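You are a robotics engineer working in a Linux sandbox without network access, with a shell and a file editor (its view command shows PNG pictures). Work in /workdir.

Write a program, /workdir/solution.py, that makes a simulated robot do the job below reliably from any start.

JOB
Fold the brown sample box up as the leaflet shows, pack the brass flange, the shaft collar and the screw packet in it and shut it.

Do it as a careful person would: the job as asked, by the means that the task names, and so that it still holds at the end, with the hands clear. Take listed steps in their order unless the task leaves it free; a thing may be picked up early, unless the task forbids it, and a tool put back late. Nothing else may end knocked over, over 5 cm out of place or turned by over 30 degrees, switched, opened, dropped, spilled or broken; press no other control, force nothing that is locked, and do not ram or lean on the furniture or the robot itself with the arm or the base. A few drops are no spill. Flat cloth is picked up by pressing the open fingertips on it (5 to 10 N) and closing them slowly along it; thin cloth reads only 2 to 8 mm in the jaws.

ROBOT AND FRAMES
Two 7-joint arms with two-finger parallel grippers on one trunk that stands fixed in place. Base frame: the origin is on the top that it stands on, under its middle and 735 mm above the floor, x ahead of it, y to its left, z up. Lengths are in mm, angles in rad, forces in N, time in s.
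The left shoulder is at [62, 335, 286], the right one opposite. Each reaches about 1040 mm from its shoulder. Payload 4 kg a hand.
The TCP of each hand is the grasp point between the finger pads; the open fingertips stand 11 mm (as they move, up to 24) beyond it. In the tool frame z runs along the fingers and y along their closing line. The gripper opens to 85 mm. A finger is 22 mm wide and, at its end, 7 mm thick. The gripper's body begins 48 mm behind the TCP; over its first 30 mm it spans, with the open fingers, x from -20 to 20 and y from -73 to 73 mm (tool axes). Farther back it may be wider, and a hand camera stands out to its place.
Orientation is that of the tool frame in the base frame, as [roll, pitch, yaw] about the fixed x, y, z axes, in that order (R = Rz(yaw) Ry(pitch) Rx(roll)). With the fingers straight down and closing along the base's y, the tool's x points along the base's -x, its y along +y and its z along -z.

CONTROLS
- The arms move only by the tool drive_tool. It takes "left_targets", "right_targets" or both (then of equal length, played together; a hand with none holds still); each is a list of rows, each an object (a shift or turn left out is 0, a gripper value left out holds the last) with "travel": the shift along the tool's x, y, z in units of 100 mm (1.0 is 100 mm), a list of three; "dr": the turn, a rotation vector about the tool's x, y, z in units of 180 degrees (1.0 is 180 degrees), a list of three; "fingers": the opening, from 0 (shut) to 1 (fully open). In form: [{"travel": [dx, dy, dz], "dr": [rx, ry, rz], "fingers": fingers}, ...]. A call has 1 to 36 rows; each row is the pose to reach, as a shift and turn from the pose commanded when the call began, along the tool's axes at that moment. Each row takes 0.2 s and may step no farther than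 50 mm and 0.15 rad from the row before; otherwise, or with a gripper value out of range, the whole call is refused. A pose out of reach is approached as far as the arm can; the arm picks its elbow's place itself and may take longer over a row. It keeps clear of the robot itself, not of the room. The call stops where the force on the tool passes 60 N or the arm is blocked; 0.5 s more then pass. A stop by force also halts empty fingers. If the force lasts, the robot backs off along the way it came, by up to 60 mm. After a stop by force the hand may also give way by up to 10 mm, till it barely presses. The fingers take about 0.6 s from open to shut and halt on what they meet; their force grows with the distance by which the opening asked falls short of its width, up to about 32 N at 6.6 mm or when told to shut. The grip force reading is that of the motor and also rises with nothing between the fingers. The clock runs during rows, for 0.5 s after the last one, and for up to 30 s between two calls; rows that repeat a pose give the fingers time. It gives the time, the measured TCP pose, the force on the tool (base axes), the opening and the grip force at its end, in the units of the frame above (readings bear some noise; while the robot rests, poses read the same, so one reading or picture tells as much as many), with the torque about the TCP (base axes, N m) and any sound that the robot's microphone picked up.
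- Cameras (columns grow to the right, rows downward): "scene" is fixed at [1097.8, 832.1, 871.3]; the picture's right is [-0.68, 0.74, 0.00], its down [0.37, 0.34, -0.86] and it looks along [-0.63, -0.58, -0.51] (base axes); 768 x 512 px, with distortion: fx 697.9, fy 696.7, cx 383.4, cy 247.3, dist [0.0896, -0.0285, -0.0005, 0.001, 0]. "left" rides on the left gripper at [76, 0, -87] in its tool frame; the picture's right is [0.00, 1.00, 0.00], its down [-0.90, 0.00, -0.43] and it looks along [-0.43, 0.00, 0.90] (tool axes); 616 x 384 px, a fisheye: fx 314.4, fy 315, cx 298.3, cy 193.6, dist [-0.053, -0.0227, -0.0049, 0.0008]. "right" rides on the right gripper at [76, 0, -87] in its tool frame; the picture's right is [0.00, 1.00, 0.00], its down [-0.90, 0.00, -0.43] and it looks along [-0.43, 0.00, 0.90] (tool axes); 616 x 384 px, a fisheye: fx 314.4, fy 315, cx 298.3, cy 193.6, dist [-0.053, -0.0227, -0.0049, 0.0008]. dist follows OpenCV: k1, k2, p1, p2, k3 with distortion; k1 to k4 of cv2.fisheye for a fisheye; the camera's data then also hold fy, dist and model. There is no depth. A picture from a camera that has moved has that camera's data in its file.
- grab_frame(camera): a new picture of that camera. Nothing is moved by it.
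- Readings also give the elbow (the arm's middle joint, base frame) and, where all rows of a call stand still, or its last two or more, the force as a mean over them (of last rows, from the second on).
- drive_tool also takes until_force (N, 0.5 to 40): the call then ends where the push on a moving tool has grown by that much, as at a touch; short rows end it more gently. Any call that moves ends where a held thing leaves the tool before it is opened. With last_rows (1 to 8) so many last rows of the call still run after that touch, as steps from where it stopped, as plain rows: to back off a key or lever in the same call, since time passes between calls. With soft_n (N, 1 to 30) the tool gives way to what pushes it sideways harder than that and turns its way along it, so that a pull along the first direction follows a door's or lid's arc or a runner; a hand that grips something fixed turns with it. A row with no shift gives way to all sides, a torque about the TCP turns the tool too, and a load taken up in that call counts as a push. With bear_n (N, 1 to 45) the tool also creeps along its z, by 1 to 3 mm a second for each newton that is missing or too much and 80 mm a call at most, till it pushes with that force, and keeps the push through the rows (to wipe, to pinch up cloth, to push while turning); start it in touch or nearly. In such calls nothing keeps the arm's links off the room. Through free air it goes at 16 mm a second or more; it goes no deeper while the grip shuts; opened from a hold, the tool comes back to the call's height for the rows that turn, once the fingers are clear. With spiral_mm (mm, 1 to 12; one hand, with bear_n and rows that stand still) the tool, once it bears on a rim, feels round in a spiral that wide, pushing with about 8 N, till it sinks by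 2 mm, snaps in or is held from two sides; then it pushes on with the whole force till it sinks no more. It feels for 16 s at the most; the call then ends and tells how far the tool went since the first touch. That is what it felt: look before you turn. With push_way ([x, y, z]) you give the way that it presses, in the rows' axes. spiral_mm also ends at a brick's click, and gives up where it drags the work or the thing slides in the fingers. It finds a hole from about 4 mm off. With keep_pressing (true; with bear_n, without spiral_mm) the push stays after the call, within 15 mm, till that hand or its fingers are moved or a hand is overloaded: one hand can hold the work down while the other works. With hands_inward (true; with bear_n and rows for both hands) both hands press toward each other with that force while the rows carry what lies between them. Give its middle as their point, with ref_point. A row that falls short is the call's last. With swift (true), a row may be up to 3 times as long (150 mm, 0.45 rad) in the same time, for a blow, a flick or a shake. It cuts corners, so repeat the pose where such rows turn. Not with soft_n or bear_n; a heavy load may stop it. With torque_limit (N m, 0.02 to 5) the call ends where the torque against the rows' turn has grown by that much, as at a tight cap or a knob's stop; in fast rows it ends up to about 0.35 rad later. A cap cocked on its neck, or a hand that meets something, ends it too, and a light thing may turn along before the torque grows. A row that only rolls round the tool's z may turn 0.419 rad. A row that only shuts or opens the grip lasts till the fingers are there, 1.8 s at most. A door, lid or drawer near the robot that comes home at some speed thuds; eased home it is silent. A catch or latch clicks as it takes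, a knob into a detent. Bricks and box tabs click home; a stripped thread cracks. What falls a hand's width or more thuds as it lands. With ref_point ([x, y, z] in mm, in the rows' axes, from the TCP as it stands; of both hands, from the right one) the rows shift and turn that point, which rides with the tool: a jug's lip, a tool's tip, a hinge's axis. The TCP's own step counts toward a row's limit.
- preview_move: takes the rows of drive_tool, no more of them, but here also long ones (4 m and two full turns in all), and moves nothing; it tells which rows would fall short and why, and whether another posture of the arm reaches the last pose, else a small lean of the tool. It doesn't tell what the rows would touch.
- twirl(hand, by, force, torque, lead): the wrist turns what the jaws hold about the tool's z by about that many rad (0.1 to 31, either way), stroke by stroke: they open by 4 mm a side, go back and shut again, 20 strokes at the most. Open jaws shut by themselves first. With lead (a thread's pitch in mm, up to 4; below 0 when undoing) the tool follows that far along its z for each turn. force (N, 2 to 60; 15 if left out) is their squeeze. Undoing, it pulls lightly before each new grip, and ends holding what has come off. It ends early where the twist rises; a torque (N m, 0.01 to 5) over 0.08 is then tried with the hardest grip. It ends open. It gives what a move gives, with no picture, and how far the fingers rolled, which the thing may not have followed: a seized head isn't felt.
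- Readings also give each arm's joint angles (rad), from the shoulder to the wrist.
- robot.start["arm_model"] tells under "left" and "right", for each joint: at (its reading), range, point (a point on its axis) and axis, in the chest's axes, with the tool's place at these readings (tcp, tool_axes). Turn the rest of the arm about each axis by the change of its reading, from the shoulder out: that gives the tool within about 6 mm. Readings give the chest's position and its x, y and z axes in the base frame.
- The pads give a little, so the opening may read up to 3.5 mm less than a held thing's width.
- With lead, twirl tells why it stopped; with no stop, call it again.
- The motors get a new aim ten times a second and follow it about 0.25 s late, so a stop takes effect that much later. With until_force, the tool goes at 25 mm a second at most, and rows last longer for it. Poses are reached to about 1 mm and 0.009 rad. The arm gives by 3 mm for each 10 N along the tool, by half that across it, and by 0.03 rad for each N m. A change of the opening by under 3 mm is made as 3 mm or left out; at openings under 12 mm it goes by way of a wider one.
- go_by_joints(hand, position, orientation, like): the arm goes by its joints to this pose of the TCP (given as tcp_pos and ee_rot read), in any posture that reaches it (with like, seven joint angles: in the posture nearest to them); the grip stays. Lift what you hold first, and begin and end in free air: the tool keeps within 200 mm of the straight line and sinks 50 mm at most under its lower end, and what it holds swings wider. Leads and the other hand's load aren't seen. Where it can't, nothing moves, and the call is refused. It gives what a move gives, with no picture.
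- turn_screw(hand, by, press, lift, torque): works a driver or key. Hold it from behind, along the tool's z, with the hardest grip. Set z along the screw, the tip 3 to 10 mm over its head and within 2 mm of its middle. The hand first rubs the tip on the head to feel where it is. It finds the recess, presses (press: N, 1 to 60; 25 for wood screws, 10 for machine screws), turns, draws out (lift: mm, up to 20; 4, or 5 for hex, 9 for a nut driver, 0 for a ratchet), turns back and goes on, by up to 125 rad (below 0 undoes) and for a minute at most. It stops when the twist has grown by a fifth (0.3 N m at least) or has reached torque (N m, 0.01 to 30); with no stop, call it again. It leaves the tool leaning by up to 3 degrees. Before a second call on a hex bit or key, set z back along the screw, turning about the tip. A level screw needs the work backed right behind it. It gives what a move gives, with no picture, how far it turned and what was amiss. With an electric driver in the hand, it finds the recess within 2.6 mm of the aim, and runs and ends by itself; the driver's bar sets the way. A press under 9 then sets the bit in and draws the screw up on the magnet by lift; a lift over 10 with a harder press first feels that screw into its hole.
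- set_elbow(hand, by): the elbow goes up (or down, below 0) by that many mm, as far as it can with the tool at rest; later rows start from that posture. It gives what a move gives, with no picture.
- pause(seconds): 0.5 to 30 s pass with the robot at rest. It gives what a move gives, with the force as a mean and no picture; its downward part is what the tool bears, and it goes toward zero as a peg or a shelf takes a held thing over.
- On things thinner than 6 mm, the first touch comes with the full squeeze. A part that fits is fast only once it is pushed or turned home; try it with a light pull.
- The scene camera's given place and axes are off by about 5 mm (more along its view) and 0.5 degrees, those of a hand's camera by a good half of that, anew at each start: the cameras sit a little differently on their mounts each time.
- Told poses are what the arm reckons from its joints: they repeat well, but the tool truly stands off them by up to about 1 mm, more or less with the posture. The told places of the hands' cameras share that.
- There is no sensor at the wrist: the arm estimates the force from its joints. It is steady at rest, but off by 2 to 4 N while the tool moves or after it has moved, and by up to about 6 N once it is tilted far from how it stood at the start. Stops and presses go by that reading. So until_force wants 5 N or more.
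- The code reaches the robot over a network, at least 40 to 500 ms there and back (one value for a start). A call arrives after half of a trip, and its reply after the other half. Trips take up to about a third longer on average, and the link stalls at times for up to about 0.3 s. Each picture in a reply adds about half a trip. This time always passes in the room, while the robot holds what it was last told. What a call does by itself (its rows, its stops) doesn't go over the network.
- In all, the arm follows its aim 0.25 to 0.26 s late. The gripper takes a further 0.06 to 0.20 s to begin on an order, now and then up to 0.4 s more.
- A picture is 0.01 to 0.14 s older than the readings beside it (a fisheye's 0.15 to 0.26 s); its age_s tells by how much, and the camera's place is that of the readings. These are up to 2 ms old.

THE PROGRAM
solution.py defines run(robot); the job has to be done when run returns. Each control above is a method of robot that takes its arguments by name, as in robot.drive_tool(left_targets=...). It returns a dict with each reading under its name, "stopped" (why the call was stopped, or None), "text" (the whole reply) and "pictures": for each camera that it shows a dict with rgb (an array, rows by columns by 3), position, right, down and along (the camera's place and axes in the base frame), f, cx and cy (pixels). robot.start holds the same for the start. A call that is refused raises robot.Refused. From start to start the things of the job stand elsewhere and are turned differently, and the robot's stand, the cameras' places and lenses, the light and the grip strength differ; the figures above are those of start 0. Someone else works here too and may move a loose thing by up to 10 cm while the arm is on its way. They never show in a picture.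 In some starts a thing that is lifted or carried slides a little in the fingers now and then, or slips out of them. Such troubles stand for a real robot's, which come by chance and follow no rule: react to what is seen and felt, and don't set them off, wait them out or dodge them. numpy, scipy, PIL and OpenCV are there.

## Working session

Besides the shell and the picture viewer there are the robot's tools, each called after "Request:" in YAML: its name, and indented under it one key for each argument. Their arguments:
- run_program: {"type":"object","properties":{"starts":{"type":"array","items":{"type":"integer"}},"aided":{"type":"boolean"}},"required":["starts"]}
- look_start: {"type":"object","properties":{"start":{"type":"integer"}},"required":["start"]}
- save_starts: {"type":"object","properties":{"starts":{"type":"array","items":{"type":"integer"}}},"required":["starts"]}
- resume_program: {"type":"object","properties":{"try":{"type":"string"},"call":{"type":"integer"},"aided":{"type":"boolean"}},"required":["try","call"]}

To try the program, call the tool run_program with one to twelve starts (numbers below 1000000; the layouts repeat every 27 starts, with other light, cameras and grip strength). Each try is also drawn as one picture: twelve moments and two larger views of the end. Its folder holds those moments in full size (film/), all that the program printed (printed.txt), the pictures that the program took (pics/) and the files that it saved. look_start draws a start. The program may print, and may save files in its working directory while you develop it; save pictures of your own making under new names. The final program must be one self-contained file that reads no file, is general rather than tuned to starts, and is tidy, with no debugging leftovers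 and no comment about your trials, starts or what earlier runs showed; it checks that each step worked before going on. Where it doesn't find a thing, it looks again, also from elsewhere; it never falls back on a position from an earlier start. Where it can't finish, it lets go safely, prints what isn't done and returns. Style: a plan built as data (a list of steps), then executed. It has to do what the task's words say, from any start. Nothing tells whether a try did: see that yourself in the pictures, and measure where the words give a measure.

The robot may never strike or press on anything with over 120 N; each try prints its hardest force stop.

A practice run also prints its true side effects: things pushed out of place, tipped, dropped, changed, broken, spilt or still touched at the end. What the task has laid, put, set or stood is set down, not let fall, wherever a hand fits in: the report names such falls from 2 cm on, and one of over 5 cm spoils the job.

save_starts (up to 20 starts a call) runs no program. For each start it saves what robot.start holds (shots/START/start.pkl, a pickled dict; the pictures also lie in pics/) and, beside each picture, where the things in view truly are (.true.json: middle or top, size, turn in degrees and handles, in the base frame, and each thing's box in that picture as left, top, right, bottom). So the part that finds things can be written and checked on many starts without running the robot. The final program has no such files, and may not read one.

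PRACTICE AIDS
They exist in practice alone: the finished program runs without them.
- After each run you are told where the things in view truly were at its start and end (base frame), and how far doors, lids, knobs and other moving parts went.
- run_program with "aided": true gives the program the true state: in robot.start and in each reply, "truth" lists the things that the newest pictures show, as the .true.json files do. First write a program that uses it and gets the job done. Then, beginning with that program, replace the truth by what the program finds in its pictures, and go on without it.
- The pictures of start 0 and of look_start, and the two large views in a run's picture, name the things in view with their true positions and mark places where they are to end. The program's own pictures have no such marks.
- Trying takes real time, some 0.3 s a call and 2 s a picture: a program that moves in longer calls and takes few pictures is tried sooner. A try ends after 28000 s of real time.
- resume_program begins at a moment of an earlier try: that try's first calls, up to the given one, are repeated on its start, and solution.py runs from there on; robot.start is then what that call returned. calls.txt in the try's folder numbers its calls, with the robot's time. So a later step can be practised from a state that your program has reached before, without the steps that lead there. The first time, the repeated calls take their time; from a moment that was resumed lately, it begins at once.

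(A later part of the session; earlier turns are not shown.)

Request:
run_program:
  starts: [159,160,161,162,163,164,165,166,167,168,169,170]

```text
start 159: the program ran to its end; ended at 958 s after 474 calls; force stops 1, the hardest at 60 N; side effects: none; picture: runs/098_start159/film.png
truly, at the start (base frame, mm): brown sample box middle [193.0, 45.0, 2.0], turned 78.0 degrees; brass flange middle [331.0, -126.0, 9.0], turned -163.0 degrees; brown sample box inside top [191.0, 46.0, 3.0], turned 78.0 degrees; shaft collar middle [108.0, -179.0, 9.0], turned -173.0 degrees; screw packet middle [186.0, 287.0, 9.0], turned -5.0 degrees; brown sample box left front ear middle [257.0, -69.0, 2.0], turned to -0.0 degrees (shut 90.0, open 0.0); brown sample box inner wall middle [325.0, 17.0, 2.0], turned to 0.0 degrees (shut 90.0, open 0.0); brown sample box right front ear middle [298.0, 124.0, 2.0], turned to -0.0 degrees (shut 90.0, open 0.0); brown sample box wall top middle [300.0, 23.0, 2.0], turned to -0.0 degrees (shut 90.0, open 0.0); brown sample box front wall middle [275.0, 28.0, 2.0], turned to -0.0 degrees (shut 90.0, open 0.0); brown sample box left side middle [172.0, -52.0, 2.0], turned to -0.0 degrees (shut 90.0, open 0.0); brown sample box right side middle [213.0, 142.0, 2.0], turned to -0.0 degrees (shut 90.0, open 0.0)
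truly, at the end (base frame, mm): brown sample box middle [260.0, -161.0, 2.0], turned 3.0 degrees; brown sample box inside top [260.0, -159.0, 3.0], turned 3.0 degrees; brown sample box wall top middle [263.0, -219.0, 46.0], turned to 93.6 degrees (shut 90.0, open 0.0); brown sample box front wall middle [263.0, -223.0, 24.0], turned to 89.4 degrees (shut 90.0, open 0.0); brown sample box inner wall middle [263.0, -216.0, 24.0], turned to 85.5 degrees (shut 90.0, open 0.0); brown sample box lid flap middle [263.0, -211.0, 25.0], turned to 85.1 degrees (shut 90.0, open 0.0)
truly, parts that move: brown sample box left front ear turns from 90 (shut) to 0 (open) degrees: -0 at the start, -41.5 to 165.6 on the way, 89.6 at the end; brown sample box inner wall turns from 90 (shut) to 0 (open) degrees: 0 at the start, -3.1 to 109.7 on the way, 85.5 at the end; brown sample box right front ear turns from 90 (shut) to 0 (open) degrees: -0 at the start, -52.6 to 164.6 on the way, 89.6 at the end; brown sample box wall top turns from 90 (shut) to 0 (open) degrees: -0 at the start, -0 to 95.8 on the way, 93.6 at the end; brown sample box front wall turns from 90 (shut) to 0 (open) degrees: -0 at the start, -0 to 90.6 on the way, 89.4 at the end; brown sample box left side turns from 90 (shut) to 0 (open) degrees: -0 at the start, -0 to 149.7 on the way, 89.8 at the end; brown sample box right side turns from 90 (shut) to 0 (open) degrees: -0 at the start, -0 to 152.6 on the way, 89.9 at the end; brown sample box right back ear turns from 90 (shut) to 0 (open) degrees: 0 at the start, -52.5 to 163.6 on the way, 86.3 at the end
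Trying to fold the right side: the right hand was stopped: stopped in row 1 (right hand): the held thing left the tool; the commanded pose is now the measured one.
Trying to fold the right back ear: the left hand was stopped: stopped in row 6 (right hand): the force on the tool passed its limit at 60 N (the readings are from after the stop); the commanded pose is now the measured one.
Trying to pack the brass flange: the right hand was stopped: stopped in row 4 (right hand): the held thing left the tool; the commanded pose is now the measured one.
The box is folded, packed and shut.

start 160: the program ran to its end; ended at 836 s after 438 calls; force stops 0; side effects: none; picture: runs/098_start160/film.png
truly, at the start (base frame, mm): brown sample box middle [196.0, -46.0, 2.0], turned 87.0 degrees; brass flange middle [157.0, 131.0, 9.0], turned -106.0 degrees; brown sample box inside top [194.0, -46.0, 3.0], turned 87.0 degrees; shaft collar middle [162.0, -300.0, 9.0], turned 31.0 degrees; screw packet middle [180.0, 217.0, 9.0], turned -47.0 degrees; brown sample box right front ear middle [288.0, 48.0, 2.0], turned to -0.0 degrees (shut 90.0, open 0.0); brown sample box left front ear middle [277.0, -150.0, 2.0], turned to -0.0 degrees (shut 90.0, open 0.0); brown sample box inner wall middle [331.0, -54.0, 2.0], turned to -0.0 degrees (shut 90.0, open 0.0); brown sample box wall top middle [306.0, -52.0, 2.0], turned to -0.0 degrees (shut 90.0, open 0.0); brown sample box front wall middle [280.0, -51.0, 2.0], turned to -0.0 degrees (shut 90.0, open 0.0); brown sample box right side middle [202.0, 53.0, 2.0], turned to 0.0 degrees (shut 90.0, open 0.0); brown sample box left side middle [190.0, -145.0, 2.0], turned to -0.0 degrees (shut 90.0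, open 0.0)
truly, at the end (base frame, mm): brown sample box wall top middle [244.0, 221.0, 46.0], turned to 92.9 degrees (shut 90.0, open 0.0); folded blue t-shirt middle [118.0, 764.0, 29.0], turned 91.0 degrees; brown sample box front wall middle [244.0, 224.0, 24.0], turned to 89.4 degrees (shut 90.0, open 0.0); brown sample box lid flap middle [243.0, 212.0, 28.0], turned to 86.6 degrees (shut 90.0, open 0.0)
truly, parts that move: brown sample box right front ear turns from 90 (shut) to 0 (open) degrees: -0 at the start, -57 to 167.8 on the way, 89.6 at the end; brown sample box left front ear turns from 90 (shut) to 0 (open) degrees: -0 at the start, -58.4 to 165.9 on the way, 89.6 at the end; brown sample box inner wall turns from 90 (shut) to 0 (open) degrees: -0 at the start, -0 to 131.7 on the way, 86.2 at the end; brown sample box wall top turns from 90 (shut) to 0 (open) degrees: -0 at the start, -1.1 to 95.8 on the way, 92.9 at the end; brown sample box front wall turns from 90 (shut) to 0 (open) degrees: -0 at the start, -0.1 to 90.8 on the way, 89.4 at the end; brown sample box right side turns from 90 (shut) to 0 (open) degrees: 0 at the start, 0 to 153.9 on the way, 91.6 at the end; brown sample box left side turns from 90 (shut) to 0 (open) degrees: -0 at the start, -0 to 154.4 on the way, 90.1 at the end; brown sample box right back ear turns from 90 (shut) to 0 (open) degrees: 0 at the start, -56.9 to 167.6 on the way, 89.5 at the end
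The box is folded, packed and shut.

start 161: the program ran to its end; ended at 971 s after 432 calls; force stops 0; side effects: none; picture: runs/098_start161/film.png
truly, at the start (base frame, mm): brown sample box middle [168.0, -1.0, 2.0], turned -108.0 degrees; brass flange middle [12.0, 110.0, 9.0], turned 101.0 degrees; brown sample box inside top [169.0, -1.0, 3.0], turned -108.0 degrees; shaft collar middle [89.0, 166.0, 9.0], turned 82.0 degrees; screw packet middle [134.0, -212.0, 9.0], turned 90.0 degrees; brown sample box lid flap middle [393.0, -75.0, 2.0], turned to 0.0 degrees (shut 90.0, open 0.0); brown sample box right lid wing middle [297.0, -137.0, 2.0], turned to 0.0 degrees (shut 90.0, open 0.0); brown sample box lid middle [323.0, -52.0, 2.0], turned to -0.0 degrees (shut 90.0, open 0.0); brown sample box left lid wing middle [353.0, 31.0, 2.0], turned to 0.0 degrees (shut 90.0, open 0.0); brown sample box left back ear middle [278.0, 67.0, 2.0], turned to 0.0 degrees (shut 90.0, open 0.0); leaflet middle [403.0, -424.0, 133.0], turned -94.0 degrees; brown sample box back wall middle [248.0, -27.0, 2.0], turned to -0.0 degrees (shut 90.0, open 0.0); brown sample box right back ear middle [216.0, -121.0, 2.0], turned to 0.0 degrees (shut 90.0, open 0.0); brown sample box left side middle [199.0, 93.0, 2.0], turned to -0.0 degrees (shut 90.0, open 0.0); brown sample box right side middle [137.0, -95.0, 2.0], turned to -0.0 degrees (shut 90.0, open 0.0)
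truly, at the end (base frame, mm): leaflet middle [403.0, -424.0, 133.0], turned -94.0 degrees; brown sample box wall top middle [284.0, 240.0, 46.0], turned to 92.7 degrees (shut 90.0, open 0.0); brown sample box front wall middle [284.0, 243.0, 24.0], turned to 89.4 degrees (shut 90.0, open 0.0); brown sample box lid flap middle [284.0, 232.0, 28.0], turned to 86.4 degrees (shut 90.0, open 0.0)
truly, parts that move: brown sample box lid flap turns from 90 (shut) to 0 (open) degrees: 0 at the start, -0.1 to 138.9 on the way, 86.4 at the end; brown sample box right lid wing turns from 90 (shut) to 0 (open) degrees: 0 at the start, 0 to 164.3 on the way, 89 at the end; brown sample box lid turns from 90 (shut) to 0 (open) degrees: -0 at the start, -0.3 to 96.2 on the way, 93.1 at the end; brown sample box left lid wing turns from 90 (shut) to 0 (open) degrees: 0 at the start, 0 to 167.4 on the way, 91.2 at the end; brown sample box left back ear turns from 90 (shut) to 0 (open) degrees: 0 at the start, -54 to 164.2 on the way, 89.4 at the end; brown sample box back wall turns from 90 (shut) to 0 (open) degrees: -0 at the start, -0.8 to 89.4 on the way, 87.2 at the end; brown sample box right back ear turns from 90 (shut) to 0 (open) degrees: 0 at the start, -53.9 to 164.9 on the way, 89.4 at the end; brown sample box left side turns from 90 (shut) to 0 (open) degrees: -0 at the start, -0 to 153.1 on the way, 90.8 at the end
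The box is folded, packed and shut.

start 162: the program ran to its end; ended at 1085 s after 486 calls; force stops 0; side effects: none; picture: runs/098_start162/film.png
truly, at the start (base frame, mm): brown sample box middle [169.0, -12.0, 2.0], turned 122.0 degrees; brass flange middle [93.0, -225.0, 9.0], turned 13.0 degrees; brown sample box inside top [168.0, -13.0, 3.0], turned 122.0 degrees; shaft collar middle [222.0, -222.0, 9.0], turned 97.0 degrees; screw packet middle [59.0, 241.0, 9.0], turned -3.0 degrees; brown sample box inner wall middle [284.0, 59.0, 2.0], turned to -0.0 degrees (shut 90.0, open 0.0); brown sample box left front ear middle [295.0, -51.0, 2.0], turned to -0.0 degrees (shut 90.0, open 0.0); brown sample box wall top middle [263.0, 46.0, 2.0], turned to -0.0 degrees (shut 90.0, open 0.0); brown sample box left side middle [222.0, -97.0, 2.0], turned to -0.0 degrees (shut 90.0, open 0.0); brown sample box front wall middle [241.0, 32.0, 2.0], turned to -0.0 degrees (shut 90.0, open 0.0); brown sample box left back ear middle [150.0, -141.0, 2.0], turned to 0.0 degrees (shut 90.0, open 0.0)
truly, at the end (base frame, mm): brown sample box middle [119.0, -100.0, 2.0], turned -64.0 degrees; brown sample box inside top [120.0, -100.0, 3.0], turned -64.0 degrees; folded blue t-shirt middle [118.0, 764.0, 29.0], turned 91.0 degrees
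truly, parts that move: brown sample box inner wall turns from 90 (shut) to 0 (open) degrees: -0 at the start, -0.6 to 128.4 on the way, 86.1 at the end; brown sample box left front ear turns from 90 (shut) to 0 (open) degrees: -0 at the start, -62.8 to 166 on the way, 89.6 at the end; brown sample box wall top turns from 90 (shut) to 0 (open) degrees: -0 at the start, -0 to 95.8 on the way, 93 at the end; brown sample box left side turns from 90 (shut) to 0 (open) degrees: -0 at the start, -0 to 155.7 on the way, 91.5 at the end; brown sample box front wall turns from 90 (shut) to 0 (open) degrees: -0 at the start, -0.1 to 90.8 on the way, 89.4 at the end; brown sample box left back ear turns from 90 (shut) to 0 (open) degrees: 0 at the start, -62.8 to 165.2 on the way, 87.1 at the end; brown sample box right front ear turns from 90 (shut) to 0 (open) degrees: -0 at the start, -56.3 to 165.5 on the way, 89.6 at the end; brown sample box right side turns from 90 (shut) to 0 (open) degrees: -0 at the start, -0 to 153.8 on the way, 90.2 at the end
Trying to fold the right front ear: the box has been moved.
The box is folded, packed and shut.

start 163: the program ran to its end; ended at 885 s after 441 calls; force stops 0; side effects: none; picture: runs/098_start163/film.png
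truly, at the start (base frame, mm): brown sample box middle [155.0, 136.0, 2.0], turned 82.0 degrees; brass flange middle [124.0, -198.0, 9.0], turned 179.0 degrees; brown sample box inside top [153.0, 136.0, 3.0], turned 82.0 degrees; shaft collar middle [256.0, -75.0, 9.0], turned 169.0 degrees; screw packet middle [233.0, 341.0, 9.0], turned -77.0 degrees; brown sample box inner wall middle [289.0, 118.0, 2.0], turned to 0.0 degrees (shut 90.0, open 0.0); brown sample box left front ear middle [228.0, 26.0, 2.0], turned to -0.0 degrees (shut 90.0, open 0.0); brown sample box wall top middle [264.0, 121.0, 2.0], turned to -0.0 degrees (shut 90.0, open 0.0); brown sample box front wall middle [238.0, 125.0, 2.0], turned to -0.0 degrees (shut 90.0, open 0.0); brown sample box left side middle [142.0, 37.0, 2.0], turned to -0.0 degrees (shut 90.0, open 0.0); brown sample box right front ear middle [254.0, 222.0, 2.0], turned to -0.0 degrees (shut 90.0, open 0.0); brown sample box right side middle [168.0, 234.0, 2.0], turned to -0.0 degrees (shut 90.0, open 0.0); brown sample box left back ear middle [59.0, 48.0, 2.0], turned to 0.0 degrees (shut 90.0, open 0.0); brown sample box back wall middle [71.0, 147.0, 2.0], turned to -0.0 degrees (shut 90.0, open 0.0); brown sample box right back ear middle [85.0, 245.0, 2.0], turned to 0.0 degrees (shut 90.0, open 0.0)
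truly, at the end (base frame, mm): brown sample box wall top middle [243.0, 218.0, 46.0], turned to 93.3 degrees (shut 90.0, open 0.0); brown sample box front wall middle [243.0, 221.0, 24.0], turned to 89.4 degrees (shut 90.0, open 0.0); brown sample box lid flap middle [242.0, 210.0, 27.0], turned to 86.1 degrees (shut 90.0, open 0.0)
truly, parts that move: brown sample box inner wall turns from 90 (shut) to 0 (open) degrees: 0 at the start, -1.5 to 110.6 on the way, 85.8 at the end; brown sample box left front ear turns from 90 (shut) to 0 (open) degrees: -0 at the start, -57.3 to 165.1 on the way, 89.6 at the end; brown sample box wall top turns from 90 (shut) to 0 (open) degrees: -0 at the start, -0 to 95.8 on the way, 93.3 at the end; brown sample box front wall turns from 90 (shut) to 0 (open) degrees: -0 at the start, -0.1 to 90.6 on the way, 89.4 at the end; brown sample box left side turns from 90 (shut) to 0 (open) degrees: -0 at the start, -0 to 154 on the way, 90 at the end; brown sample box right front ear turns from 90 (shut) to 0 (open) degrees: -0 at the start, -58.7 to 166 on the way, 89.6 at the end; brown sample box right side turns from 90 (shut) to 0 (open) degrees: -0 at the start, -0 to 154.5 on the way, 91.5 at the end; brown sample box left back ear turns from 90 (shut) to 0 (open) degrees: 0 at the start, -57.3 to 165.7 on the way, 86.9 at the end
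The box is folded, packed and shut.

start 164: the program ran to its end; ended at 1009 s after 473 calls; force stops 0; side effects: none; picture: runs/098_start164/film.png
truly, at the start (base frame, mm): brown sample box middle [140.0, 100.0, 2.0], turned -108.0 degrees; brass flange middle [140.0, 266.0, 9.0], turned -169.0 degrees; brown sample box inside top [141.0, 99.0, 3.0], turned -108.0 degrees; shaft collar middle [258.0, 243.0, 9.0], turned 76.0 degrees; screw packet middle [27.0, -156.0, 9.0], turned 79.0 degrees; brown sample box lid flap middle [366.0, 26.0, 2.0], turned to 0.0 degrees (shut 90.0, open 0.0); brown sample box lid middle [295.0, 49.0, 2.0], turned to -0.0 degrees (shut 90.0, open 0.0); brown sample box left lid wing middle [325.0, 133.0, 2.0], turned to 0.0 degrees (shut 90.0, open 0.0); brown sample box right lid wing middle [270.0, -36.0, 2.0], turned to 0.0 degrees (shut 90.0, open 0.0); brown sample box back wall middle [220.0, 74.0, 2.0], turned to -0.0 degrees (shut 90.0, open 0.0); brown sample box left back ear middle [250.0, 168.0, 2.0], turned to 0.0 degrees (shut 90.0, open 0.0); brown sample box right back ear middle [189.0, -20.0, 2.0], turned to 0.0 degrees (shut 90.0, open 0.0); brown sample box left side middle [170.0, 194.0, 2.0], turned to -0.0 degrees (shut 90.0, open 0.0); brown sample box right side middle [109.0, 6.0, 2.0], turned to -0.0 degrees (shut 90.0, open 0.0); leaflet middle [364.0, -336.0, 133.0], turned -98.0 degrees; brown sample box front wall middle [60.0, 126.0, 2.0], turned to -0.0 degrees (shut 90.0, open 0.0)
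truly, at the end (base frame, mm): brown sample box middle [141.0, 103.0, 2.0], turned -74.0 degrees; brown sample box inside top [142.0, 104.0, 3.0], turned -74.0 degrees; leaflet middle [364.0, -336.0, 133.0], turned -98.0 degrees
truly, parts that move: brown sample box lid flap turns from 90 (shut) to 0 (open) degrees: 0 at the start, 0 to 139.1 on the way, 85.7 at the end; brown sample box lid turns from 90 (shut) to 0 (open) degrees: -0 at the start, -0.4 to 95.4 on the way, 93.9 at the end; brown sample box left lid wing turns from 90 (shut) to 0 (open) degrees: 0 at the start, 0 to 164.9 on the way, 89.7 at the end; brown sample box right lid wing turns from 90 (shut) to 0 (open) degrees: 0 at the start, 0 to 165 on the way, 89.5 at the end; brown sample box back wall turns from 90 (shut) to 0 (open) degrees: -0 at the start, -0.3 to 87.8 on the way, 87.3 at the end; brown sample box left back ear turns from 90 (shut) to 0 (open) degrees: 0 at the start, -55.5 to 166.7 on the way, 89.5 at the end; brown sample box right back ear turns from 90 (shut) to 0 (open) degrees: 0 at the start, -57.9 to 165.9 on the way, 89.4 at the end; brown sample box left side turns from 90 (shut) to 0 (open) degrees: -0 at the start, -0 to 153.5 on the way, 91.5 at the end
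Trying to fold the right lid wing: the right lid wing stands at 74 degrees only.
The box is folded, packed and shut.

start 165: the program ran to its end; ended at 958 s after 427 calls; force stops 0; side effects: none; picture: runs/098_start165/film.png
truly, at the start (base frame, mm): brown sample box middle [227.0, 26.0, 2.0], turned 111.0 degrees; brass flange middle [173.0, -150.0, 9.0], turned -31.0 degrees; brown sample box inside top [225.0, 25.0, 3.0], turned 111.0 degrees; shaft collar middle [159.0, -221.0, 9.0], turned -161.0 degrees; screw packet middle [236.0, 214.0, 9.0], turned -5.0 degrees; brown sample box inner wall middle [354.0, 74.0, 2.0], turned to -0.0 degrees (shut 90.0, open 0.0); brown sample box wall top middle [330.0, 65.0, 2.0], turned to -0.0 degrees (shut 90.0, open 0.0); brown sample box front wall middle [306.0, 56.0, 2.0], turned to -0.0 degrees (shut 90.0, open 0.0); brown sample box right front ear middle [273.0, 149.0, 2.0], turned to -0.0 degrees (shut 90.0, open 0.0); brown sample box left front ear middle [343.0, -36.0, 2.0], turned to -0.0 degrees (shut 90.0, open 0.0); brown sample box right side middle [192.0, 119.0, 2.0], turned to -0.0 degrees (shut 90.0, open 0.0); brown sample box left side middle [262.0, -67.0, 2.0], turned to -0.0 degrees (shut 90.0, open 0.0)
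truly, at the end (base frame, mm): brown sample box wall top middle [245.0, 217.0, 46.0], turned to 92.9 degrees (shut 90.0, open 0.0); folded blue t-shirt middle [168.0, 814.0, 29.0], turned 91.0 degrees; brown sample box front wall middle [245.0, 220.0, 24.0], turned to 89.4 degrees (shut 90.0, open 0.0); brown sample box lid flap middle [244.0, 209.0, 30.0], turned to 87.3 degrees (shut 90.0, open 0.0)
truly, parts that move: brown sample box inner wall turns from 90 (shut) to 0 (open) degrees: -0 at the start, -1.5 to 132.8 on the way, 86.2 at the end; brown sample box wall top turns from 90 (shut) to 0 (open) degrees: -0 at the start, -0 to 95.8 on the way, 92.9 at the end; brown sample box front wall turns from 90 (shut) to 0 (open) degrees: -0 at the start, -0.1 to 90.7 on the way, 89.4 at the end; brown sample box right front ear turns from 90 (shut) to 0 (open) degrees: -0 at the start, -39.6 to 165.6 on the way, 89.6 at the end; brown sample box left front ear turns from 90 (shut) to 0 (open) degrees: -0 at the start, -50.3 to 169.3 on the way, 89.6 at the end; brown sample box right side turns from 90 (shut) to 0 (open) degrees: -0 at the start, -0 to 149.2 on the way, 90 at the end; brown sample box left side turns from 90 (shut) to 0 (open) degrees: -0 at the start, -0 to 152 on the way, 90.1 at the end; brown sample box right back ear turns from 90 (shut) to 0 (open) degrees: 0 at the start, -39.5 to 165.4 on the way, 89.4 at the end
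The box is folded, packed and shut.

start 166: the program ran to its end; ended at 994 s after 450 calls; force stops 0; side effects: none; picture: runs/098_start166/film.png
truly, at the start (base frame, mm): brown sample box middle [178.0, 102.0, 2.0], turned 110.0 degrees; brown sample box inside top [177.0, 102.0, 3.0], turned 110.0 degrees; shaft collar middle [216.0, -102.0, 9.0], turned 99.0 degrees; screw packet middle [224.0, 360.0, 9.0], turned 56.0 degrees; brown sample box left front ear middle [294.0, 40.0, 2.0], turned to -0.0 degrees (shut 90.0, open 0.0); brown sample box inner wall middle [306.0, 150.0, 2.0], turned to 0.0 degrees (shut 90.0, open 0.0); brown sample box left side middle [213.0, 9.0, 2.0], turned to -0.0 degrees (shut 90.0, open 0.0); brown sample box wall top middle [282.0, 141.0, 2.0], turned to -0.0 degrees (shut 90.0, open 0.0); brown sample box front wall middle [257.0, 132.0, 2.0], turned to -0.0 degrees (shut 90.0, open 0.0); brown sample box left back ear middle [134.0, -19.0, 2.0], turned to 0.0 degrees (shut 90.0, open 0.0); brown sample box right front ear middle [225.0, 225.0, 2.0], turned to -0.0 degrees (shut 90.0, open 0.0)
truly, at the end (base frame, mm): brown sample box middle [240.0, -161.0, 2.0], turned 4.0 degrees; brown sample box inside top [240.0, -160.0, 3.0], turned 4.0 degrees; brown sample box wall top middle [244.0, -220.0, 46.0], turned to 93.7 degrees (shut 90.0, open 0.0); brown sample box front wall middle [244.0, -223.0, 24.0], turned to 89.4 degrees (shut 90.0, open 0.0); brown sample box lid flap middle [243.0, -212.0, 32.0], turned to 87.9 degrees (shut 90.0, open 0.0); brown sample box inner wall middle [243.0, -216.0, 24.0], turned to 85.4 degrees (shut 90.0, open 0.0)
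truly, parts that move: brown sample box left front ear turns from 90 (shut) to 0 (open) degrees: -0 at the start, -53.2 to 165.5 on the way, 89.6 at the end; brown sample box inner wall turns from 90 (shut) to 0 (open) degrees: 0 at the start, -8.7 to 109.7 on the way, 85.4 at the end; brown sample box left side turns from 90 (shut) to 0 (open) degrees: -0 at the start, -0 to 152.8 on the way, 91.3 at the end; brown sample box wall top turns from 90 (shut) to 0 (open) degrees: -0 at the start, -0 to 98.4 on the way, 93.7 at the end; brown sample box front wall turns from 90 (shut) to 0 (open) degrees: -0 at the start, -0 to 90.6 on the way, 89.4 at the end; brown sample box left back ear turns from 90 (shut) to 0 (open) degrees: 0 at the start, -53.2 to 165.6 on the way, 89.4 at the end; brown sample box right front ear turns from 90 (shut) to 0 (open) degrees: -0 at the start, -55.5 to 164 on the way, 89.6 at the end; brown sample box left lid wing turns from 90 (shut) to 0 (open) degrees: 0 at the start, 0 to 168.4 on the way, 92.6 at the end
Trying to pack the brass flange: the right hand was stopped: stopped in row 4 (right hand): the held thing left the tool; the commanded pose is now the measured one.
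The box is folded, packed and shut.

start 167: the program ran to its end; ended at 912 s after 468 calls; force stops 0; side effects: none; picture: runs/098_start167/film.png
truly, at the start (base frame, mm): brown sample box middle [138.0, -71.0, 2.0], turned 105.0 degrees; brass flange middle [256.0, -202.0, 9.0], turned -86.0 degrees; brown sample box inside top [137.0, -72.0, 3.0], turned 105.0 degrees; shaft collar middle [173.0, -244.0, 9.0], turned 64.0 degrees; screw packet middle [225.0, 199.0, 9.0], turned -160.0 degrees; brown sample box inner wall middle [269.0, -36.0, 2.0], turned to 0.0 degrees (shut 90.0, open 0.0); brown sample box wall top middle [245.0, -42.0, 2.0], turned to -0.0 degrees (shut 90.0, open 0.0); brown sample box left front ear middle [248.0, -144.0, 2.0], turned to -0.0 degrees (shut 90.0, open 0.0); brown sample box front wall middle [220.0, -49.0, 2.0], turned to -0.0 degrees (shut 90.0, open 0.0)
truly, at the end (base frame, mm): brown sample box wall top middle [242.0, 220.0, 46.0], turned to 93.0 degrees (shut 90.0, open 0.0); brown sample box front wall middle [242.0, 223.0, 24.0], turned to 89.4 degrees (shut 90.0, open 0.0); folded blue t-shirt middle [168.0, 814.0, 29.0], turned 91.0 degrees; brown sample box lid flap middle [241.0, 212.0, 29.0], turned to 86.8 degrees (shut 90.0, open 0.0)
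truly, parts that move: brown sample box inner wall turns from 90 (shut) to 0 (open) degrees: 0 at the start, -0.9 to 126 on the way, 86.1 at the end; brown sample box wall top turns from 90 (shut) to 0 (open) degrees: -0 at the start, -0 to 95.8 on the way, 93 at the end; brown sample box left front ear turns from 90 (shut) to 0 (open) degrees: -0 at the start, -54.7 to 167.3 on the way, 89.6 at the end; brown sample box front wall turns from 90 (shut) to 0 (open) degrees: -0 at the start, -0.2 to 90.7 on the way, 89.4 at the end; brown sample box right front ear turns from 90 (shut) to 0 (open) degrees: -0 at the start, -43.8 to 166.9 on the way, 89.6 at the end; brown sample box right side turns from 90 (shut) to 0 (open) degrees: -0 at the start, -0 to 150.2 on the way, 89.8 at the end; brown sample box left side turns from 90 (shut) to 0 (open) degrees: -0 at the start, -0 to 153.3 on the way, 90.1 at the end; brown sample box left back ear turns from 90 (shut) to 0 (open) degrees: 0 at the start, -54.6 to 164.4 on the way, 86 at the end
The box is folded, packed and shut.

start 168: the program ran to its end; ended at 884 s after 432 calls; force stops 0; side effects: none; picture: runs/098_start168/film.png
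truly, at the start (base frame, mm): brown sample box middle [181.0, 64.0, 2.0], turned 82.0 degrees; brass flange middle [194.0, -85.0, 9.0], turned -107.0 degrees; brown sample box inside top [179.0, 64.0, 3.0], turned 82.0 degrees; shaft collar middle [86.0, -210.0, 9.0], turned 151.0 degrees; screw packet middle [244.0, 263.0, 9.0], turned -117.0 degrees; brown sample box right front ear middle [280.0, 150.0, 2.0], turned to -0.0 degrees (shut 90.0, open 0.0); brown sample box inner wall middle [315.0, 45.0, 2.0], turned to 0.0 degrees (shut 90.0, open 0.0); brown sample box left front ear middle [253.0, -46.0, 2.0], turned to -0.0 degrees (shut 90.0, open 0.0); brown sample box wall top middle [290.0, 49.0, 2.0], turned to -0.0 degrees (shut 90.0, open 0.0); brown sample box front wall middle [264.0, 52.0, 2.0], turned to -0.0 degrees (shut 90.0, open 0.0); brown sample box right side middle [194.0, 162.0, 2.0], turned to -0.0 degrees (shut 90.0, open 0.0); brown sample box left side middle [167.0, -34.0, 2.0], turned to -0.0 degrees (shut 90.0, open 0.0)
truly, at the end (base frame, mm): brown sample box middle [241.0, -162.0, 2.0], turned 3.0 degrees; brown sample box inside top [241.0, -160.0, 3.0], turned 3.0 degrees; brown sample box wall top middle [244.0, -220.0, 46.0], turned to 94.0 degrees (shut 90.0, open 0.0); brown sample box front wall middle [244.0, -223.0, 24.0], turned to 89.4 degrees (shut 90.0, open 0.0); brown sample box lid flap middle [243.0, -212.0, 29.0], turned to 87.0 degrees (shut 90.0, open 0.0); brown sample box inner wall middle [244.0, -216.0, 24.0], turned to 85.0 degrees (shut 90.0, open 0.0)
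truly, parts that move: brown sample box right front ear turns from 90 (shut) to 0 (open) degrees: -0 at the start, -56.5 to 165.7 on the way, 89.6 at the end; brown sample box inner wall turns from 90 (shut) to 0 (open) degrees: 0 at the start, -3.9 to 109.6 on the way, 85 at the end; brown sample box left front ear turns from 90 (shut) to 0 (open) degrees: -0 at the start, -47.6 to 166.6 on the way, 89.6 at the end; brown sample box wall top turns from 90 (shut) to 0 (open) degrees: -0 at the start, -0 to 98 on the way, 94 at the end; brown sample box front wall turns from 90 (shut) to 0 (open) degrees: -0 at the start, -0 to 90.6 on the way, 89.4 at the end; brown sample box right side turns from 90 (shut) to 0 (open) degrees: -0 at the start, -0 to 153.8 on the way, 90 at the end; brown sample box left side turns from 90 (shut) to 0 (open) degrees: -0 at the start, -0 to 151.3 on the way, 90.3 at the end; brown sample box left back ear turns from 90 (shut) to 0 (open) degrees: 0 at the start, -47.6 to 166.3 on the way, 89.5 at the end
Trying to pack the brass flange: the brass flange is not rightly in the fingers.
The box is folded, packed and shut.

start 169: the program ran to its end; ended at 964 s after 471 calls; force stops 0; side effects: none; picture: runs/098_start169/film.png
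truly, at the start (base frame, mm): brown sample box middle [147.0, 6.0, 2.0], turned 65.0 degrees; brass flange middle [101.0, -209.0, 9.0], turned 139.0 degrees; brown sample box inside top [145.0, 7.0, 3.0], turned 65.0 degrees; shaft collar middle [205.0, -166.0, 9.0], turned 90.0 degrees; screw packet middle [182.0, 304.0, 9.0], turned -94.0 degrees; brown sample box right front ear middle [268.0, 59.0, 2.0], turned to -0.0 degrees (shut 90.0, open 0.0); brown sample box inner wall middle [269.0, -52.0, 2.0], turned to -0.0 degrees (shut 90.0, open 0.0); brown sample box right side middle [189.0, 96.0, 2.0], turned to -0.0 degrees (shut 90.0, open 0.0); brown sample box wall top middle [246.0, -41.0, 2.0], turned to -0.0 degrees (shut 90.0, open 0.0); brown sample box front wall middle [223.0, -30.0, 2.0], turned to -0.0 degrees (shut 90.0, open 0.0); brown sample box left front ear middle [183.0, -120.0, 2.0], turned to -0.0 degrees (shut 90.0, open 0.0); brown sample box right back ear middle [113.0, 132.0, 2.0], turned to 0.0 degrees (shut 90.0, open 0.0)
truly, at the end (base frame, mm): brown sample box middle [120.0, -101.0, 2.0], turned -64.0 degrees; brown sample box inside top [122.0, -100.0, 3.0], turned -64.0 degrees
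truly, parts that move: brown sample box right front ear turns from 90 (shut) to 0 (open) degrees: -0 at the start, -62.9 to 164.4 on the way, 89.6 at the end; brown sample box inner wall turns from 90 (shut) to 0 (open) degrees: -0 at the start, -0 to 136.8 on the way, 86.2 at the end; brown sample box right side turns from 90 (shut) to 0 (open) degrees: -0 at the start, -0 to 155.8 on the way, 90 at the end; brown sample box wall top turns from 90 (shut) to 0 (open) degrees: -0 at the start, -0.8 to 95.8 on the way, 92.9 at the end; brown sample box front wall turns from 90 (shut) to 0 (open) degrees: -0 at the start, -0 to 90.7 on the way, 89.4 at the end; brown sample box left front ear turns from 90 (shut) to 0 (open) degrees: -0 at the start, -57.1 to 165.5 on the way, 89.6 at the end; brown sample box right back ear turns from 90 (shut) to 0 (open) degrees: 0 at the start, -62.9 to 165 on the way, 89.4 at the end; brown sample box left side turns from 90 (shut) to 0 (open) degrees: -0 at the start, -0 to 154 on the way, 90.9 at the end
The box is folded, packed and shut.

start 170: the program ran to its end; ended at 878 s after 444 calls; force stops 0; side effects: none; picture: runs/098_start170/film.png
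truly, at the start (base frame, mm): brown sample box middle [204.0, -133.0, 2.0], turned 116.0 degrees; brass flange middle [309.0, -309.0, 9.0], turned 55.0 degrees; brown sample box inside top [203.0, -134.0, 3.0], turned 116.0 degrees; shaft collar middle [211.0, -305.0, 9.0], turned 28.0 degrees; screw packet middle [282.0, 153.0, 9.0], turned -96.0 degrees; brown sample box inner wall middle [327.0, -75.0, 2.0], turned to 0.0 degrees (shut 90.0, open 0.0); brown sample box wall top middle [304.0, -86.0, 2.0], turned to -0.0 degrees (shut 90.0, open 0.0); brown sample box left front ear middle [325.0, -185.0, 2.0], turned to -0.0 degrees (shut 90.0, open 0.0); brown sample box front wall middle [280.0, -97.0, 2.0], turned to -0.0 degrees (shut 90.0, open 0.0); brown sample box right front ear middle [240.0, -7.0, 2.0], turned to -0.0 degrees (shut 90.0, open 0.0); brown sample box left side middle [247.0, -223.0, 2.0], turned to -0.0 degrees (shut 90.0, open 0.0); brown sample box right side middle [162.0, -44.0, 2.0], turned to -0.0 degrees (shut 90.0, open 0.0); brown sample box left back ear middle [172.0, -259.0, 2.0], turned to 0.0 degrees (shut 90.0, open 0.0); brown sample box back wall middle [128.0, -170.0, 2.0], turned to -0.0 degrees (shut 90.0, open 0.0)
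truly, at the end (base frame, mm): brown sample box middle [260.0, 162.0, 2.0], turned 177.0 degrees; folded blue t-shirt middle [218.0, 714.0, 29.0], turned 91.0 degrees; brown sample box wall top middle [263.0, 220.0, 46.0], turned to 93.1 degrees (shut 90.0, open 0.0); brown sample box front wall middle [263.0, 223.0, 24.0], turned to 89.4 degrees (shut 90.0, open 0.0); brown sample box lid flap middle [263.0, 212.0, 30.0], turned to 87.4 degrees (shut 90.0, open 0.0)
truly, parts that move: brown sample box inner wall turns from 90 (shut) to 0 (open) degrees: 0 at the start, -1.4 to 129.4 on the way, 86 at the end; brown sample box wall top turns from 90 (shut) to 0 (open) degrees: -0 at the start, -0 to 95.8 on the way, 93.1 at the end; brown sample box left front ear turns from 90 (shut) to 0 (open) degrees: -0 at the start, -63.8 to 165 on the way, 89.6 at the end; brown sample box front wall turns from 90 (shut) to 0 (open) degrees: -0 at the start, -0.2 to 90.7 on the way, 89.4 at the end; brown sample box right front ear turns from 90 (shut) to 0 (open) degrees: -0 at the start, -30.6 to 165.4 on the way, 89.6 at the end; brown sample box left side turns from 90 (shut) to 0 (open) degrees: -0 at the start, -0 to 156 on the way, 90.3 at the end; brown sample box right side turns from 90 (shut) to 0 (open) degrees: -0 at the start, -0 to 147.2 on the way, 89.8 at the end; brown sample box left back ear turns from 90 (shut) to 0 (open) degrees: 0 at the start, -63.8 to 165.5 on the way, 87 at the end
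The box is folded, packed and shut.
```

```bash
cd /workdir; grep -n -B14 -A8 "passed its limit" runs/098_start159/log.txt | cut -c1-170; echo ....; grep -B8 -A6 "STOP" runs/098_start166/log.txt | cut -c1-150; echo ...; grep -B7 "TROUBLE.*row" runs/098_start159/log.txt | cut -c1-150; grep -B3 -A12 "TROUBLE" runs/098_start164/log.txt | cut -c1-190
```

```text
67-  loc 156 v35 [260.8  42.   19.2] err  moved 1.1  343/11/0.21 343/11/0.21
68-  true {} 
69-  mine {'rs': 91, 'rfe': 91, 'rbe': -29, 'ls': 89, 'lfe': -21, 'lbe': -20} fmax 15
70-fold the left front ear [call 156 t=378 real=854]
71-  way 156 0 right margin 18
72-  mine sync 159 right [0.7 0.5 0.9] 0.5
73-  loc 162 v37 [261.3  41.6  18.8] err  moved 1.2  355/30/0.18
74-  mine sync 170 left [ 0.5 -0.2 -5.2] 0.3
75-  loc 172 v40 [262.   41.7  18.7] err  moved 0.8  322/30/0.18 320/31/0.18
76-  true {} 
77-  mine {'rs': 94, 'rfe': 91, 'rbe': -29, 'ls': 88, 'lfe': 88, 'lbe': -23} fmax 16
78-fold the right back ear [call 172 t=411 real=906]
79-  way 172 0 left margin 40
80-  loc 178 v42 [261.4  42.2  19. ] err  moved 1.0  296/9/0.22
81:   STOP 185 drive_tool stopped in row 6 (right hand): the force on the tool passed its limit at 60 N (the reading
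82-  true {} 
83-  mine {'rs': 93, 'rfe': 90, 'rbe': -29, 'ls': 90, 'lfe': 88, 'lbe': -21} fmax 15
84-  TROUBLE 185 the left hand was stopped: stopped in row 6 (right hand): the force on the tool passed its
85-  mine sync 187 left [-0.7  1.  -0.7] 0.1
86-  loc 197 v45 [260.5  40.9  18.6] err  moved 1.8  361/9/0.22 360/9/0.22
87-fold the right back ear [call 197 t=466 real=983]
88-  true {} 
89-  mine {'rs': 92, 'rfe': 90, 'rbe': 89, 'ls': 89, 'lfe': 88, 'lbe': -21} fmax 3
....
  true {} 
  mine {'ls': 91, 'lfe': 90, 'lbe': 91, 'rs': 94, 'rfe': 91, 'rbe': 88, 'fw': 90, 'wt': 92, 'iw': 88} fmax 42
pack the brass flange [call 234 t=563 real=1167]
  transfer 234 flange right lean 20 w 28 [  64. -158.   60.] -> [214.2  60.8  19.8]
  mine sync 237 right [-0.6 -1.  -0.1] 0.4
  find 238 v59 flange [  60. -158.    0.] err  
  mine sync 239 right [0.9 0.3 0.9] 0.5
  grip 241 right 30.0 33.8 [  56.2 -164.1   12.8] [1.9, 0.0, -0.3]
   STOP 243 drive_tool stopped in row 4 (right hand): the held thing left the tool; the commanded pose is now the
  TROUBLE 243 the right hand was stopped: stopped in row 4 (right hand): the held thing left the tool; t
  loc 252 v61 [258.8  59.4  20.1] err  moved 1.1  343/0/0.30
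  find 254 v62 flange [106.  -83.2   0. ] err  
pack the brass flange [call 254 t=611 real=1217]
  transfer 254 flange left lean 0 w 28 [106.  -83.2 270. ] -> [214.4  61.2  20.1]
  mine sync 255 right [ 0.8 -0.7  0.2] 0.2
--
  loc 306 v78 [258.8  59.   19.8] err  moved 0.7  292/1/0.21
pack the screw packet [call 306 t=679 real=1317]
  transfer 306 packet left lean 0 w 55 [310.  419.4  90. ] -> [266.9  36.5 109.8]
  mine sync 307 left [-0.8 -0.6 -0.1] 0.2
  find 308 v79 packet [308.  420.4  90. ] err  
  mine sync 309 left [ 1.  -0.5  0.2] 0.2
  grip 311 left 54.0 33.3 [307.1 420.7   5.7] [2.4, 0.7, -1.1]
  mine sync 313 right [ 1.  -0.3 -1.3] 0.3
   STOP 315 drive_tool stopped in row 4 (left hand): the force on the tool changed by as much as was asked; the c
  there 318 v81 [(73, 1), (71, 14)]  [array([282.1, 175.9,  19.5])]
  there 321 v83 [(68, 1), (82, 4)]  [array([266.9,  36.5,  56.1])]
  mine sync 325 left [ 0.2 -0.1 -1.4] 0.2
  find 327 v84 packet [264.   39.8 110. ] err  
  loc 329 v86 [258.1  59.1  20.2] err  moved 1.3  182/26/0.38
fold the right lid wing [call 329 t=712 real=1366]
...
fold the right side [call 36 t=86 real=398]
  transfer 36 flange right lean 0 w 28 [ 332. -126.   30.] -> [ 330. -200.   30.]
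  find 38 v10 flange [ 334. -126.    0.] err  
  grip 41 right 29.2 38.6 [ 333.5 -126.1    9.2] [3.1, 0.1, 0.6]
   STOP 43 drive_tool stopped in row 1 (right hand): the held thing left the tool; the commanded pose is now the
  true {} 
  mine {} fmax 3
  TROUBLE 43 the right hand was stopped: stopped in row 1 (right hand): the held thing left the tool; t
--
  mine {'rs': 94, 'rfe': 91, 'rbe': -29, 'ls': 88, 'lfe': 88, 'lbe': -23} fmax 16
fold the right back ear [call 172 t=411 real=906]
  way 172 0 left margin 40
  loc 178 v42 [261.4  42.2  19. ] err  moved 1.0  296/9/0.22
   STOP 185 drive_tool stopped in row 6 (right hand): the force on the tool passed its limit at 60 N (the reading
  true {} 
  mine {'rs': 93, 'rfe': 90, 'rbe': -29, 'ls': 90, 'lfe': 88, 'lbe': -21} fmax 15
  TROUBLE 185 the left hand was stopped: stopped in row 6 (right hand): the force on the tool passed its
--
  transfer 261 flange right lean 0 w 28 [ 330. -200.    0.] -> [219.3  42.5  19.3]
  mine sync 262 right [-0.3 -0.9  0.3] 0.3
  find 263 v61 flange [ 330. -202.    0.] err  
  mine sync 264 right [0.5 1.2 0.2] 0.3
  grip 266 right 30.1 38.6 [ 330.  -202.2    9. ] [1.7, -1.0, 0.1]
  mine sync 268 left [ 0.7  0.4 -1.6] 0.2
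   STOP 269 drive_tool stopped in row 4 (right hand): the held thing left the tool; the commanded pose is now the
  TROUBLE 269 the right hand was stopped: stopped in row 4 (right hand): the held thing left the tool; t
  loc 339 v90 [195.9  76.1  45.6] err  moved 13.8  200/14/0.29 207/8/0.28
  true {} 
  mine {'ls': 91, 'lfe': 89, 'lbe': 88, 'rs': 89, 'rfe': 90, 'rbe': 90, 'fw': 89, 'wt': 91, 'iw': 88, 'rlw': 74} fmax 40
  TROUBLE 339 the right lid wing stands at 74 degrees only
  mine sync 342 right [1.9 0.7 0.3] 0.4
  mine sync 345 left [0.2 0.6 1.2] 0.5
  mine sync 346 right [-0.5 -0.2 -1.5] 0.6
  loc 347 v92 [197.4  74.2  45.8] err  moved 2.5  300/37/0.24
fold the right lid wing [call 347 t=718 real=1268]
  slide 347 right 76 n=14 -> [140. 100. -70.]
  loc 350 v93 [198.3  73.6  46. ] err  moved 1.1  163/1/0.35
  mine sync 351 left [ 1.7  0.  -0.7] 0.5
  mine sync 352 right [ 0.9 -0.4 -0.4] 0.5
  grip 354 right 2.9 24.0 [251.1 127.9  25.7] [1.6, 0.8, -0.2]
  mine sync 358 right [-0.6  0.9  1.4] 0.4
  mine sync 359 left [-1.4 -0.5 -3.8] 0.5
```

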